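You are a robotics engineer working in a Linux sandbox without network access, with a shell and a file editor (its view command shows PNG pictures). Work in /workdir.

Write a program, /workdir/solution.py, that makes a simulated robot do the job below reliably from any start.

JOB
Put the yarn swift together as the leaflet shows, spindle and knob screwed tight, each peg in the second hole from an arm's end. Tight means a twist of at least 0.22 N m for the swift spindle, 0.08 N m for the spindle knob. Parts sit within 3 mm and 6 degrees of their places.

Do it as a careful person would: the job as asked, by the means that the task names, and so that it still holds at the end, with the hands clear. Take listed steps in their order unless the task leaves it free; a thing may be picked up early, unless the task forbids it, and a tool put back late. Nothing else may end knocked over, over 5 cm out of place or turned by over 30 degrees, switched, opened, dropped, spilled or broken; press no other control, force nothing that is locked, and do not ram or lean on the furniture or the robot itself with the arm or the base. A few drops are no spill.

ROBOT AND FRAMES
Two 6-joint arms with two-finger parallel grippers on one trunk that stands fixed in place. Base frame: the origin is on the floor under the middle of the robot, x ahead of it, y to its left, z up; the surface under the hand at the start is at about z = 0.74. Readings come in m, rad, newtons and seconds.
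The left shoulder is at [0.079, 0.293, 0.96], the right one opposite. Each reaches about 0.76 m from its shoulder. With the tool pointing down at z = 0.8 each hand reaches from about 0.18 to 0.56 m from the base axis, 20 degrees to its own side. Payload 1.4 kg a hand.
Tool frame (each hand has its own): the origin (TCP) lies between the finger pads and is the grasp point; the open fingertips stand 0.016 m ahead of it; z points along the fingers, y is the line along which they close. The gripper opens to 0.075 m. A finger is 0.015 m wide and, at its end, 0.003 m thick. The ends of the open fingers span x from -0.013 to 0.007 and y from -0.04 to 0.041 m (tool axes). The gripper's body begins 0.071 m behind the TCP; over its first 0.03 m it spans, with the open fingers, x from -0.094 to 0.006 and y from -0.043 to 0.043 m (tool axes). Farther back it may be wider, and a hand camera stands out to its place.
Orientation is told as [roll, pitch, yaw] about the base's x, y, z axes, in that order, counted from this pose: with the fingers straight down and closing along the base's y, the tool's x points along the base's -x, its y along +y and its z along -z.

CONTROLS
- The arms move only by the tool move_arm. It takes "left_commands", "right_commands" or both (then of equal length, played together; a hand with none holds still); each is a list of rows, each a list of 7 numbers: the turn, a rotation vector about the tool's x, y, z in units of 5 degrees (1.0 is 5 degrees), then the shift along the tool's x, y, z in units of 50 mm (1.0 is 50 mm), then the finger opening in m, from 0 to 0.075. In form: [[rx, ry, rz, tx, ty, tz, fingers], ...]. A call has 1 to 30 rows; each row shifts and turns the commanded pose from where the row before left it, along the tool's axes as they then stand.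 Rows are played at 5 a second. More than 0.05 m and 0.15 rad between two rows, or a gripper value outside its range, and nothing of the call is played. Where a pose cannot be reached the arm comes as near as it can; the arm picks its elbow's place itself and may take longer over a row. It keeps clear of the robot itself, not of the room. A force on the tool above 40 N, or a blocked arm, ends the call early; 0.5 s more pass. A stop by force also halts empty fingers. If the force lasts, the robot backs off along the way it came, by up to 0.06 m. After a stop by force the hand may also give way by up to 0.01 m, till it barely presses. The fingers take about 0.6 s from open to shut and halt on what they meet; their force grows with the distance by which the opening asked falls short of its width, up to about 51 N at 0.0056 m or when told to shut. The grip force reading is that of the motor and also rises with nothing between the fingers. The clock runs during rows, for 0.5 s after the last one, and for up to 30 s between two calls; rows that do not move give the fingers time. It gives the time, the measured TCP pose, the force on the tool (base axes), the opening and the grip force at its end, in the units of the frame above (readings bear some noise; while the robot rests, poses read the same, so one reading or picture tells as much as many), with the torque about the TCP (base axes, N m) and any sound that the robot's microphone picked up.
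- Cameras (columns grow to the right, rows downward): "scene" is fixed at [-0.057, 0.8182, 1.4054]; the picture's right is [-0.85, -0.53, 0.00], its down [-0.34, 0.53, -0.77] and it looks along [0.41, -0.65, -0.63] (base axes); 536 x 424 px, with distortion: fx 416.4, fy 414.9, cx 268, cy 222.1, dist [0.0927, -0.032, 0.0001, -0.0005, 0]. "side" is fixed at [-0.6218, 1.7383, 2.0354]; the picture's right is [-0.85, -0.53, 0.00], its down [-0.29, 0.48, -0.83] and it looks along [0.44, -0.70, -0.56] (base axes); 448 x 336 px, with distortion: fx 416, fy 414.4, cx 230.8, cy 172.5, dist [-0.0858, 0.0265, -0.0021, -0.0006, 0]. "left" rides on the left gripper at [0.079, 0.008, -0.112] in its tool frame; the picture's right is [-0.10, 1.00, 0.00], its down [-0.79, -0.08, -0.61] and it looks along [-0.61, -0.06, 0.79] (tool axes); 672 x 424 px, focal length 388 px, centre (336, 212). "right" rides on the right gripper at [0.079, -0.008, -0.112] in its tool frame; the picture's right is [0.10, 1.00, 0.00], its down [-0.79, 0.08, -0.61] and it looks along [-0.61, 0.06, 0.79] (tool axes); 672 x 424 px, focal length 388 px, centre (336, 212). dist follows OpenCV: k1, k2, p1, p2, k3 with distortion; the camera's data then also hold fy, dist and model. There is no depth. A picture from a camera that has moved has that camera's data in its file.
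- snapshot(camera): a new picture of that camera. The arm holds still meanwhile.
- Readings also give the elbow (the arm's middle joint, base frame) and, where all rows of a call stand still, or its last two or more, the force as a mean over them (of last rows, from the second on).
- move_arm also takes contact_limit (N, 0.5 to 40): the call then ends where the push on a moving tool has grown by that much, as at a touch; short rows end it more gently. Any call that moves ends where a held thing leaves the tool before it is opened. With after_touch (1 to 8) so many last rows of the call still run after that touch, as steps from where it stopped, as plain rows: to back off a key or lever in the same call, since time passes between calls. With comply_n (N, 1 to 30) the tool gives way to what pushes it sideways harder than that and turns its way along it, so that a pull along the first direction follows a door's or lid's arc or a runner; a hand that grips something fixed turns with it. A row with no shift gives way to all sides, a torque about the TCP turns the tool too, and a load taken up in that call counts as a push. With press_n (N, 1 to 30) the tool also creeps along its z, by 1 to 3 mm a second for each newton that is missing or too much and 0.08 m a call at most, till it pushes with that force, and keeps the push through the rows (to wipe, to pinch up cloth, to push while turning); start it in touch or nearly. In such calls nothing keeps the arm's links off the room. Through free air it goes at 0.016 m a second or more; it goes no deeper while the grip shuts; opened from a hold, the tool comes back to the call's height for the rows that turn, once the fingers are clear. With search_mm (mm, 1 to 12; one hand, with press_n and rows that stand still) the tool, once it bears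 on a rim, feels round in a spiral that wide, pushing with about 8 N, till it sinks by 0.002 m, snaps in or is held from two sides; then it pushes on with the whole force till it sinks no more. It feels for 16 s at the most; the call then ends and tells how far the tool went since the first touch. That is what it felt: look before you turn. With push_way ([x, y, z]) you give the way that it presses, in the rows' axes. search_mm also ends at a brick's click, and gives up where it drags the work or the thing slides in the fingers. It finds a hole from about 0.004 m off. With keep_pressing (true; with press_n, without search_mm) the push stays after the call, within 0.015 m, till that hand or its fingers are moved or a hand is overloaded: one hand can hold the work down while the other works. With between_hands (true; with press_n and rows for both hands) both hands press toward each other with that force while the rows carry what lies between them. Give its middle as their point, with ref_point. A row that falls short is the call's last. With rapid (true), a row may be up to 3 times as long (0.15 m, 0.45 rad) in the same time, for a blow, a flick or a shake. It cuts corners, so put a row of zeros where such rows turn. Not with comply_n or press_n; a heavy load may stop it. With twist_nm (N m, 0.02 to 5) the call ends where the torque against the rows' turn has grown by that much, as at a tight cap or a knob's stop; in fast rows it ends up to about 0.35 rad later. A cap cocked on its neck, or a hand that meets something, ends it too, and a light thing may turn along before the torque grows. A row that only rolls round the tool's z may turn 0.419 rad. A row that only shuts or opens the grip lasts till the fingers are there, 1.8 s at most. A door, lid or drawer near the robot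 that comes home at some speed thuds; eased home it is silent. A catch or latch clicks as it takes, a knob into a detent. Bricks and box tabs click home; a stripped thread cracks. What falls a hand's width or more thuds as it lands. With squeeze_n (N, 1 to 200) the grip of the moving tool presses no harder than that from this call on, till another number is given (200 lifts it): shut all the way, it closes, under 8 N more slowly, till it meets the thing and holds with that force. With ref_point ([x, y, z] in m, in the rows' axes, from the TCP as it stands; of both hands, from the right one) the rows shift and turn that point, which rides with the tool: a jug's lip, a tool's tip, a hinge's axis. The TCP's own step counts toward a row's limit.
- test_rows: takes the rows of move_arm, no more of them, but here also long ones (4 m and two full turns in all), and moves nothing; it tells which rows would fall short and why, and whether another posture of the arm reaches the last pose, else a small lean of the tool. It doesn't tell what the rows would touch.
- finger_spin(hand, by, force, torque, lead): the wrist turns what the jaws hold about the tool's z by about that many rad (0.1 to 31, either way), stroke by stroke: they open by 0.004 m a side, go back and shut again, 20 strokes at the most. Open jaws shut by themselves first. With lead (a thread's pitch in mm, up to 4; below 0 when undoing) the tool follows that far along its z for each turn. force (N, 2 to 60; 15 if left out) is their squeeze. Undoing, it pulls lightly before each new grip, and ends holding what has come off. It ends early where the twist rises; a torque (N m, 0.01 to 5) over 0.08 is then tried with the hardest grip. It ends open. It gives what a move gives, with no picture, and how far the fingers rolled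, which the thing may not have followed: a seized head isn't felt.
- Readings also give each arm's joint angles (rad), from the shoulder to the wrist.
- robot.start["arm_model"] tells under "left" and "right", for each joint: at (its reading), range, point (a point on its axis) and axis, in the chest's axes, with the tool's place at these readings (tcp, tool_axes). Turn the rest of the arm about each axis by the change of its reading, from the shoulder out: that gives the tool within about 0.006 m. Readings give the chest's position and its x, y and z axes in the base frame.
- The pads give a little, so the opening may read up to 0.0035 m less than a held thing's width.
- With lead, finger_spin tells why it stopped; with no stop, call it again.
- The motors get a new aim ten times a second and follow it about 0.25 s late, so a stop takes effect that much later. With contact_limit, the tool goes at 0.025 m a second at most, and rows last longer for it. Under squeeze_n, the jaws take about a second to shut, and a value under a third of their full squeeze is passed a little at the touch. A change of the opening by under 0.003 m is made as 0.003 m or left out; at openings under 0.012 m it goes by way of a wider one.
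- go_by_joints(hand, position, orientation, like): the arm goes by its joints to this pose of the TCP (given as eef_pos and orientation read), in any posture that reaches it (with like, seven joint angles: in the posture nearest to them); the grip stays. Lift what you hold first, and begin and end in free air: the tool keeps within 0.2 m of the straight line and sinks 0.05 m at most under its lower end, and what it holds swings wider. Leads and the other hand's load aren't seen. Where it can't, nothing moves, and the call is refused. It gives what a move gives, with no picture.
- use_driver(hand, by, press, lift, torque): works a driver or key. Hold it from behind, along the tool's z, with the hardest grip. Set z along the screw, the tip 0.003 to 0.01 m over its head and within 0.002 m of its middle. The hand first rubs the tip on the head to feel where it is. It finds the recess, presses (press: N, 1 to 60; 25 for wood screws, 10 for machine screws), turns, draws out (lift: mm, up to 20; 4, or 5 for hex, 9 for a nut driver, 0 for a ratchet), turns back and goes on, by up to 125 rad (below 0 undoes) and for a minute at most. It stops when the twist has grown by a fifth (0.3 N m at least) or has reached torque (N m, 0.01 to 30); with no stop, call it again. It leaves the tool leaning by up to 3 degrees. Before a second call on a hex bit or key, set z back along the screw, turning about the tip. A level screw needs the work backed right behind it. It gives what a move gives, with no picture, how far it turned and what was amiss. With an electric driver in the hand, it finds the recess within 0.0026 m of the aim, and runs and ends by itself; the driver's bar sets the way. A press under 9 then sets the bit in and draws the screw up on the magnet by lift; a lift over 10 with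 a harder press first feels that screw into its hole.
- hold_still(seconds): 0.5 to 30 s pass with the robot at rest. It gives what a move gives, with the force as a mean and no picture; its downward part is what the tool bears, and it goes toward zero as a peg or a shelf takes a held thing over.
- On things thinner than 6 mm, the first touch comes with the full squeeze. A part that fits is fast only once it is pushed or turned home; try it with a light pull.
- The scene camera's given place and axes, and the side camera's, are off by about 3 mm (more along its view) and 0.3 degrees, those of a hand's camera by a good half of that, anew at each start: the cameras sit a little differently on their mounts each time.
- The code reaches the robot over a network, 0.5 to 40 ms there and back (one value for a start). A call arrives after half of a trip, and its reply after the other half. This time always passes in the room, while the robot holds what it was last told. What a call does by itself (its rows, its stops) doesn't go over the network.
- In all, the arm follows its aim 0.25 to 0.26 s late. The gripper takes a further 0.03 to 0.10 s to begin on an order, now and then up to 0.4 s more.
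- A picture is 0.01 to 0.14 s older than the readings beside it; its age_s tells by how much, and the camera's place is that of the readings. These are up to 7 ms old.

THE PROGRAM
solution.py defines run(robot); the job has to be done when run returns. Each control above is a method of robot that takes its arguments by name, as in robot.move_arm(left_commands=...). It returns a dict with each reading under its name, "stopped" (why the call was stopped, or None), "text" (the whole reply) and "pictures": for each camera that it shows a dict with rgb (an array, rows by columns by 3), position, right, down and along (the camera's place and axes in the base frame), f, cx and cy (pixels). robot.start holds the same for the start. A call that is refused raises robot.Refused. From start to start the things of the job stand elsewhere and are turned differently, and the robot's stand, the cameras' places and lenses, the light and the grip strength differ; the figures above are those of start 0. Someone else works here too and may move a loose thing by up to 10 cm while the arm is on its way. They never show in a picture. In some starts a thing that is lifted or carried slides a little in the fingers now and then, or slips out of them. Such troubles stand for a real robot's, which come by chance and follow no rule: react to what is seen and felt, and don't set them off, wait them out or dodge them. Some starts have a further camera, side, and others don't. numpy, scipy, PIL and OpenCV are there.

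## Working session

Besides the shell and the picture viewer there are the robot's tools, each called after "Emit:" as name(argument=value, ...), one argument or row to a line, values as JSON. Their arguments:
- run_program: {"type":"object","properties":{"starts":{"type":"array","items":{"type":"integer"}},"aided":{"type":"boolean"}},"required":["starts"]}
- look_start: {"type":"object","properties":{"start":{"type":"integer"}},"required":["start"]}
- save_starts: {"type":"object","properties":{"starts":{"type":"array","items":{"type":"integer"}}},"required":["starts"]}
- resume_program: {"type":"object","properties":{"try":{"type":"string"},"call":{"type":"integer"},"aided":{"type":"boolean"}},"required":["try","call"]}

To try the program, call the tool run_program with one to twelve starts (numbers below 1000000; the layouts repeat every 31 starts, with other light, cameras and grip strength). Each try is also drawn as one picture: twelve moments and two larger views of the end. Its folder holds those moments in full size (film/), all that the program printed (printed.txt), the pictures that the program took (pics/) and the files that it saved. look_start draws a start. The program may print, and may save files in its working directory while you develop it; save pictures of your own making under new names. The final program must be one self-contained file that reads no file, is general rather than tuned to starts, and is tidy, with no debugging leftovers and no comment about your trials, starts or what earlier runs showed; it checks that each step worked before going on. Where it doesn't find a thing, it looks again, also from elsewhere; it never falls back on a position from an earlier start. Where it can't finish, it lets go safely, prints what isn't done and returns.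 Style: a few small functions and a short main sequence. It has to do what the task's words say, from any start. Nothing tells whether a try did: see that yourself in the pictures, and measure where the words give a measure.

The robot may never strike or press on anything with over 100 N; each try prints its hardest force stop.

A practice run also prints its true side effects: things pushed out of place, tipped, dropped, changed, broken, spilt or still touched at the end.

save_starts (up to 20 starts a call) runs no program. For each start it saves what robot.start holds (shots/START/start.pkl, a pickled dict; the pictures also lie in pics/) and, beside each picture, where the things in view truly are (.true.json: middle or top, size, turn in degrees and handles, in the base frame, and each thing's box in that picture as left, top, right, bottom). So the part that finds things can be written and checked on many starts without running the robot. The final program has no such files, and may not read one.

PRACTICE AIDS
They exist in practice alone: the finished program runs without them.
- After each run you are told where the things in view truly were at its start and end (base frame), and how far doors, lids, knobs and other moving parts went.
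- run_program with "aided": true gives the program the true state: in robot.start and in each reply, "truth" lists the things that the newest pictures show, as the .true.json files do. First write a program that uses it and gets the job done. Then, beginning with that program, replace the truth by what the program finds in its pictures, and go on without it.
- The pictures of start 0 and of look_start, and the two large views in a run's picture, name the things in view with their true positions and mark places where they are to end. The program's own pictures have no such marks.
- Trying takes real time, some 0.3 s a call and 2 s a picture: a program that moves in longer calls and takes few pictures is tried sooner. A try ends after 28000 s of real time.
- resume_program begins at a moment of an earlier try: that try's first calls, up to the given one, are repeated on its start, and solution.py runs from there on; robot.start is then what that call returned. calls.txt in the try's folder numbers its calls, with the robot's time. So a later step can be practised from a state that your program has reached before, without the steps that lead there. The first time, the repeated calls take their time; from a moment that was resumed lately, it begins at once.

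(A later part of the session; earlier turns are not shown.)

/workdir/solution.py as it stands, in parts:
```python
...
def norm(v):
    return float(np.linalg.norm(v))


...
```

```bash
cd /workdir; cmp solution.py runs/059_start1233/solution.py && echo same; python3 - <<'E'
import numpy as np
R={1218:((.399,.298),[(.401,.157),(.539,.299),(.259,.296),(.398,.437)]),
1224:((.383,.192),[(.446,.317),(.508,.129),(.321,.067),(.258,.255)]),
1225:((.407,.14),[(.267,.15),(.417,.28),(.397,0),(.547,.13)]),
1226:((.387,.211),[(.491,.305),(.478,.106),(.282,.118),(.295,.317)]),
1227:((.39,.206),[(.529,.188),(.372,.067),(.251,.224),(.408,.345)]),
1228:((.385,.187),[(.519,.148),(.25,.226),(.423,.322),(.346,.053)]),
1229:((.414,.154),[(.411,.294),(.274,.15),(.554,.157),(.418,.014)]),
1230:((.404,.089),[(.264,.094),(.399,-.051),(.544,.084),(.409,.229)]),
1231:((.407,.29),[(.435,.428),(.544,.262),(.379,.153),(.27,.319)]),
1232:((.388,.27),[(.422,.406),(.524,.236),(.355,.134),(.252,.303)]),
1233:((.398,.242),[(.521,.309),(.331,.365),(.275,.175),(.465,.119)])}
for s,(c,p) in R.items(): print(s,(np.linalg.norm(np.array(p)-c,axis=1)*1000).round(1))
E
```

```text
same
1218 [141. 140. 140. 139.]
1224 [140.  140.  139.5 140. ]
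1225 [140.4 140.4 140.4 140.4]
1226 [140.2 138.9 140.3 140.4]
1227 [140.2 140.2 140.2 140.2]
1228 [139.6 140.5 140.2 139.6]
1229 [140.  140.1 140.  140.1]
1230 [140.1 140.1 140.1 140.1]
1231 [140.8 139.8 139.8 140. ]
1232 [140.2 140.2 139.9 139.9]
1233 [140.1 140.1 140.1 140.1]
```

View /workdir/runs/059_start1229/film.png

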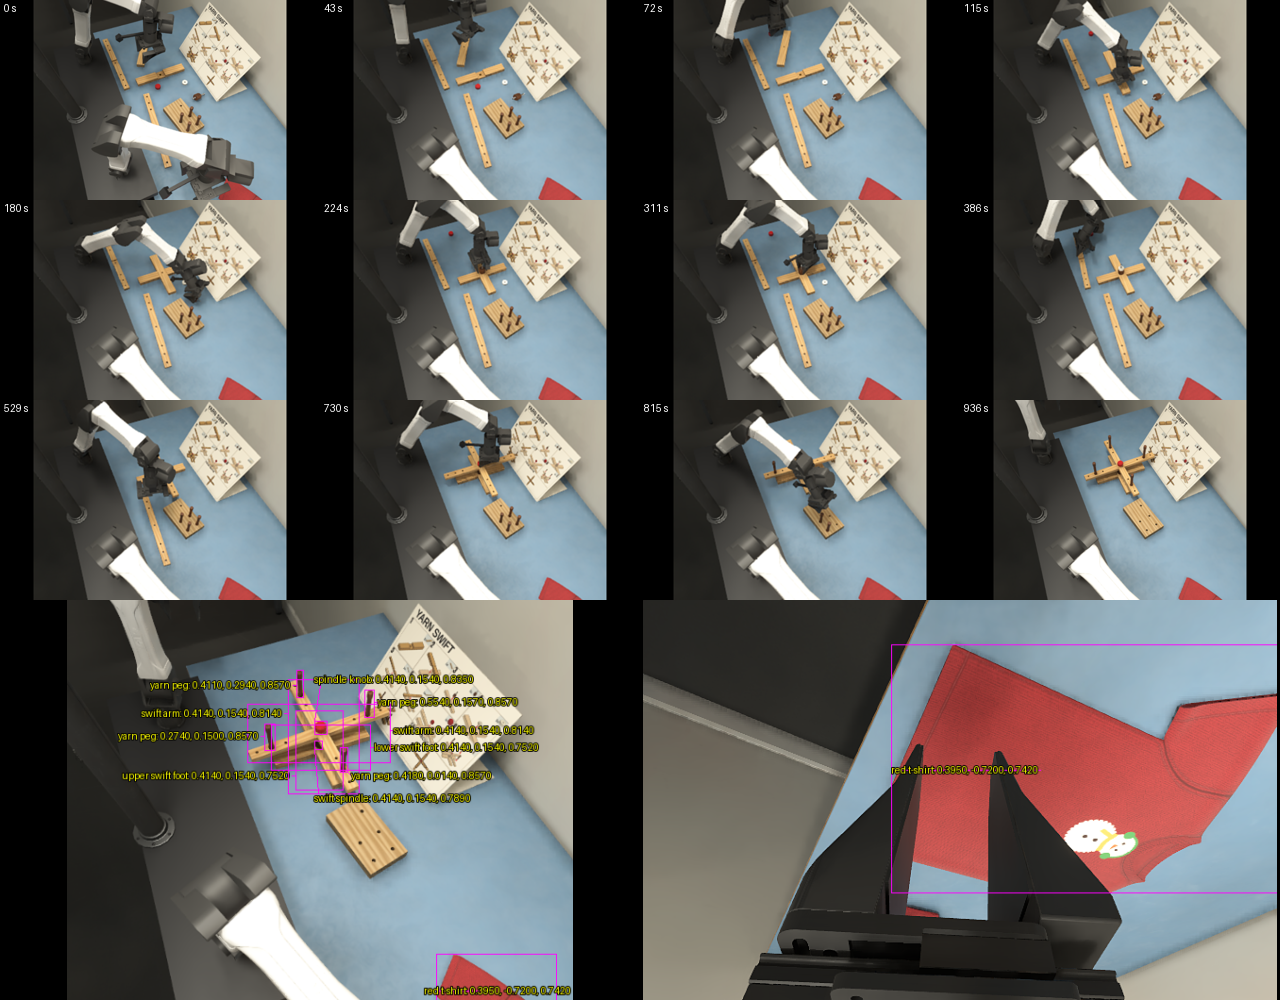

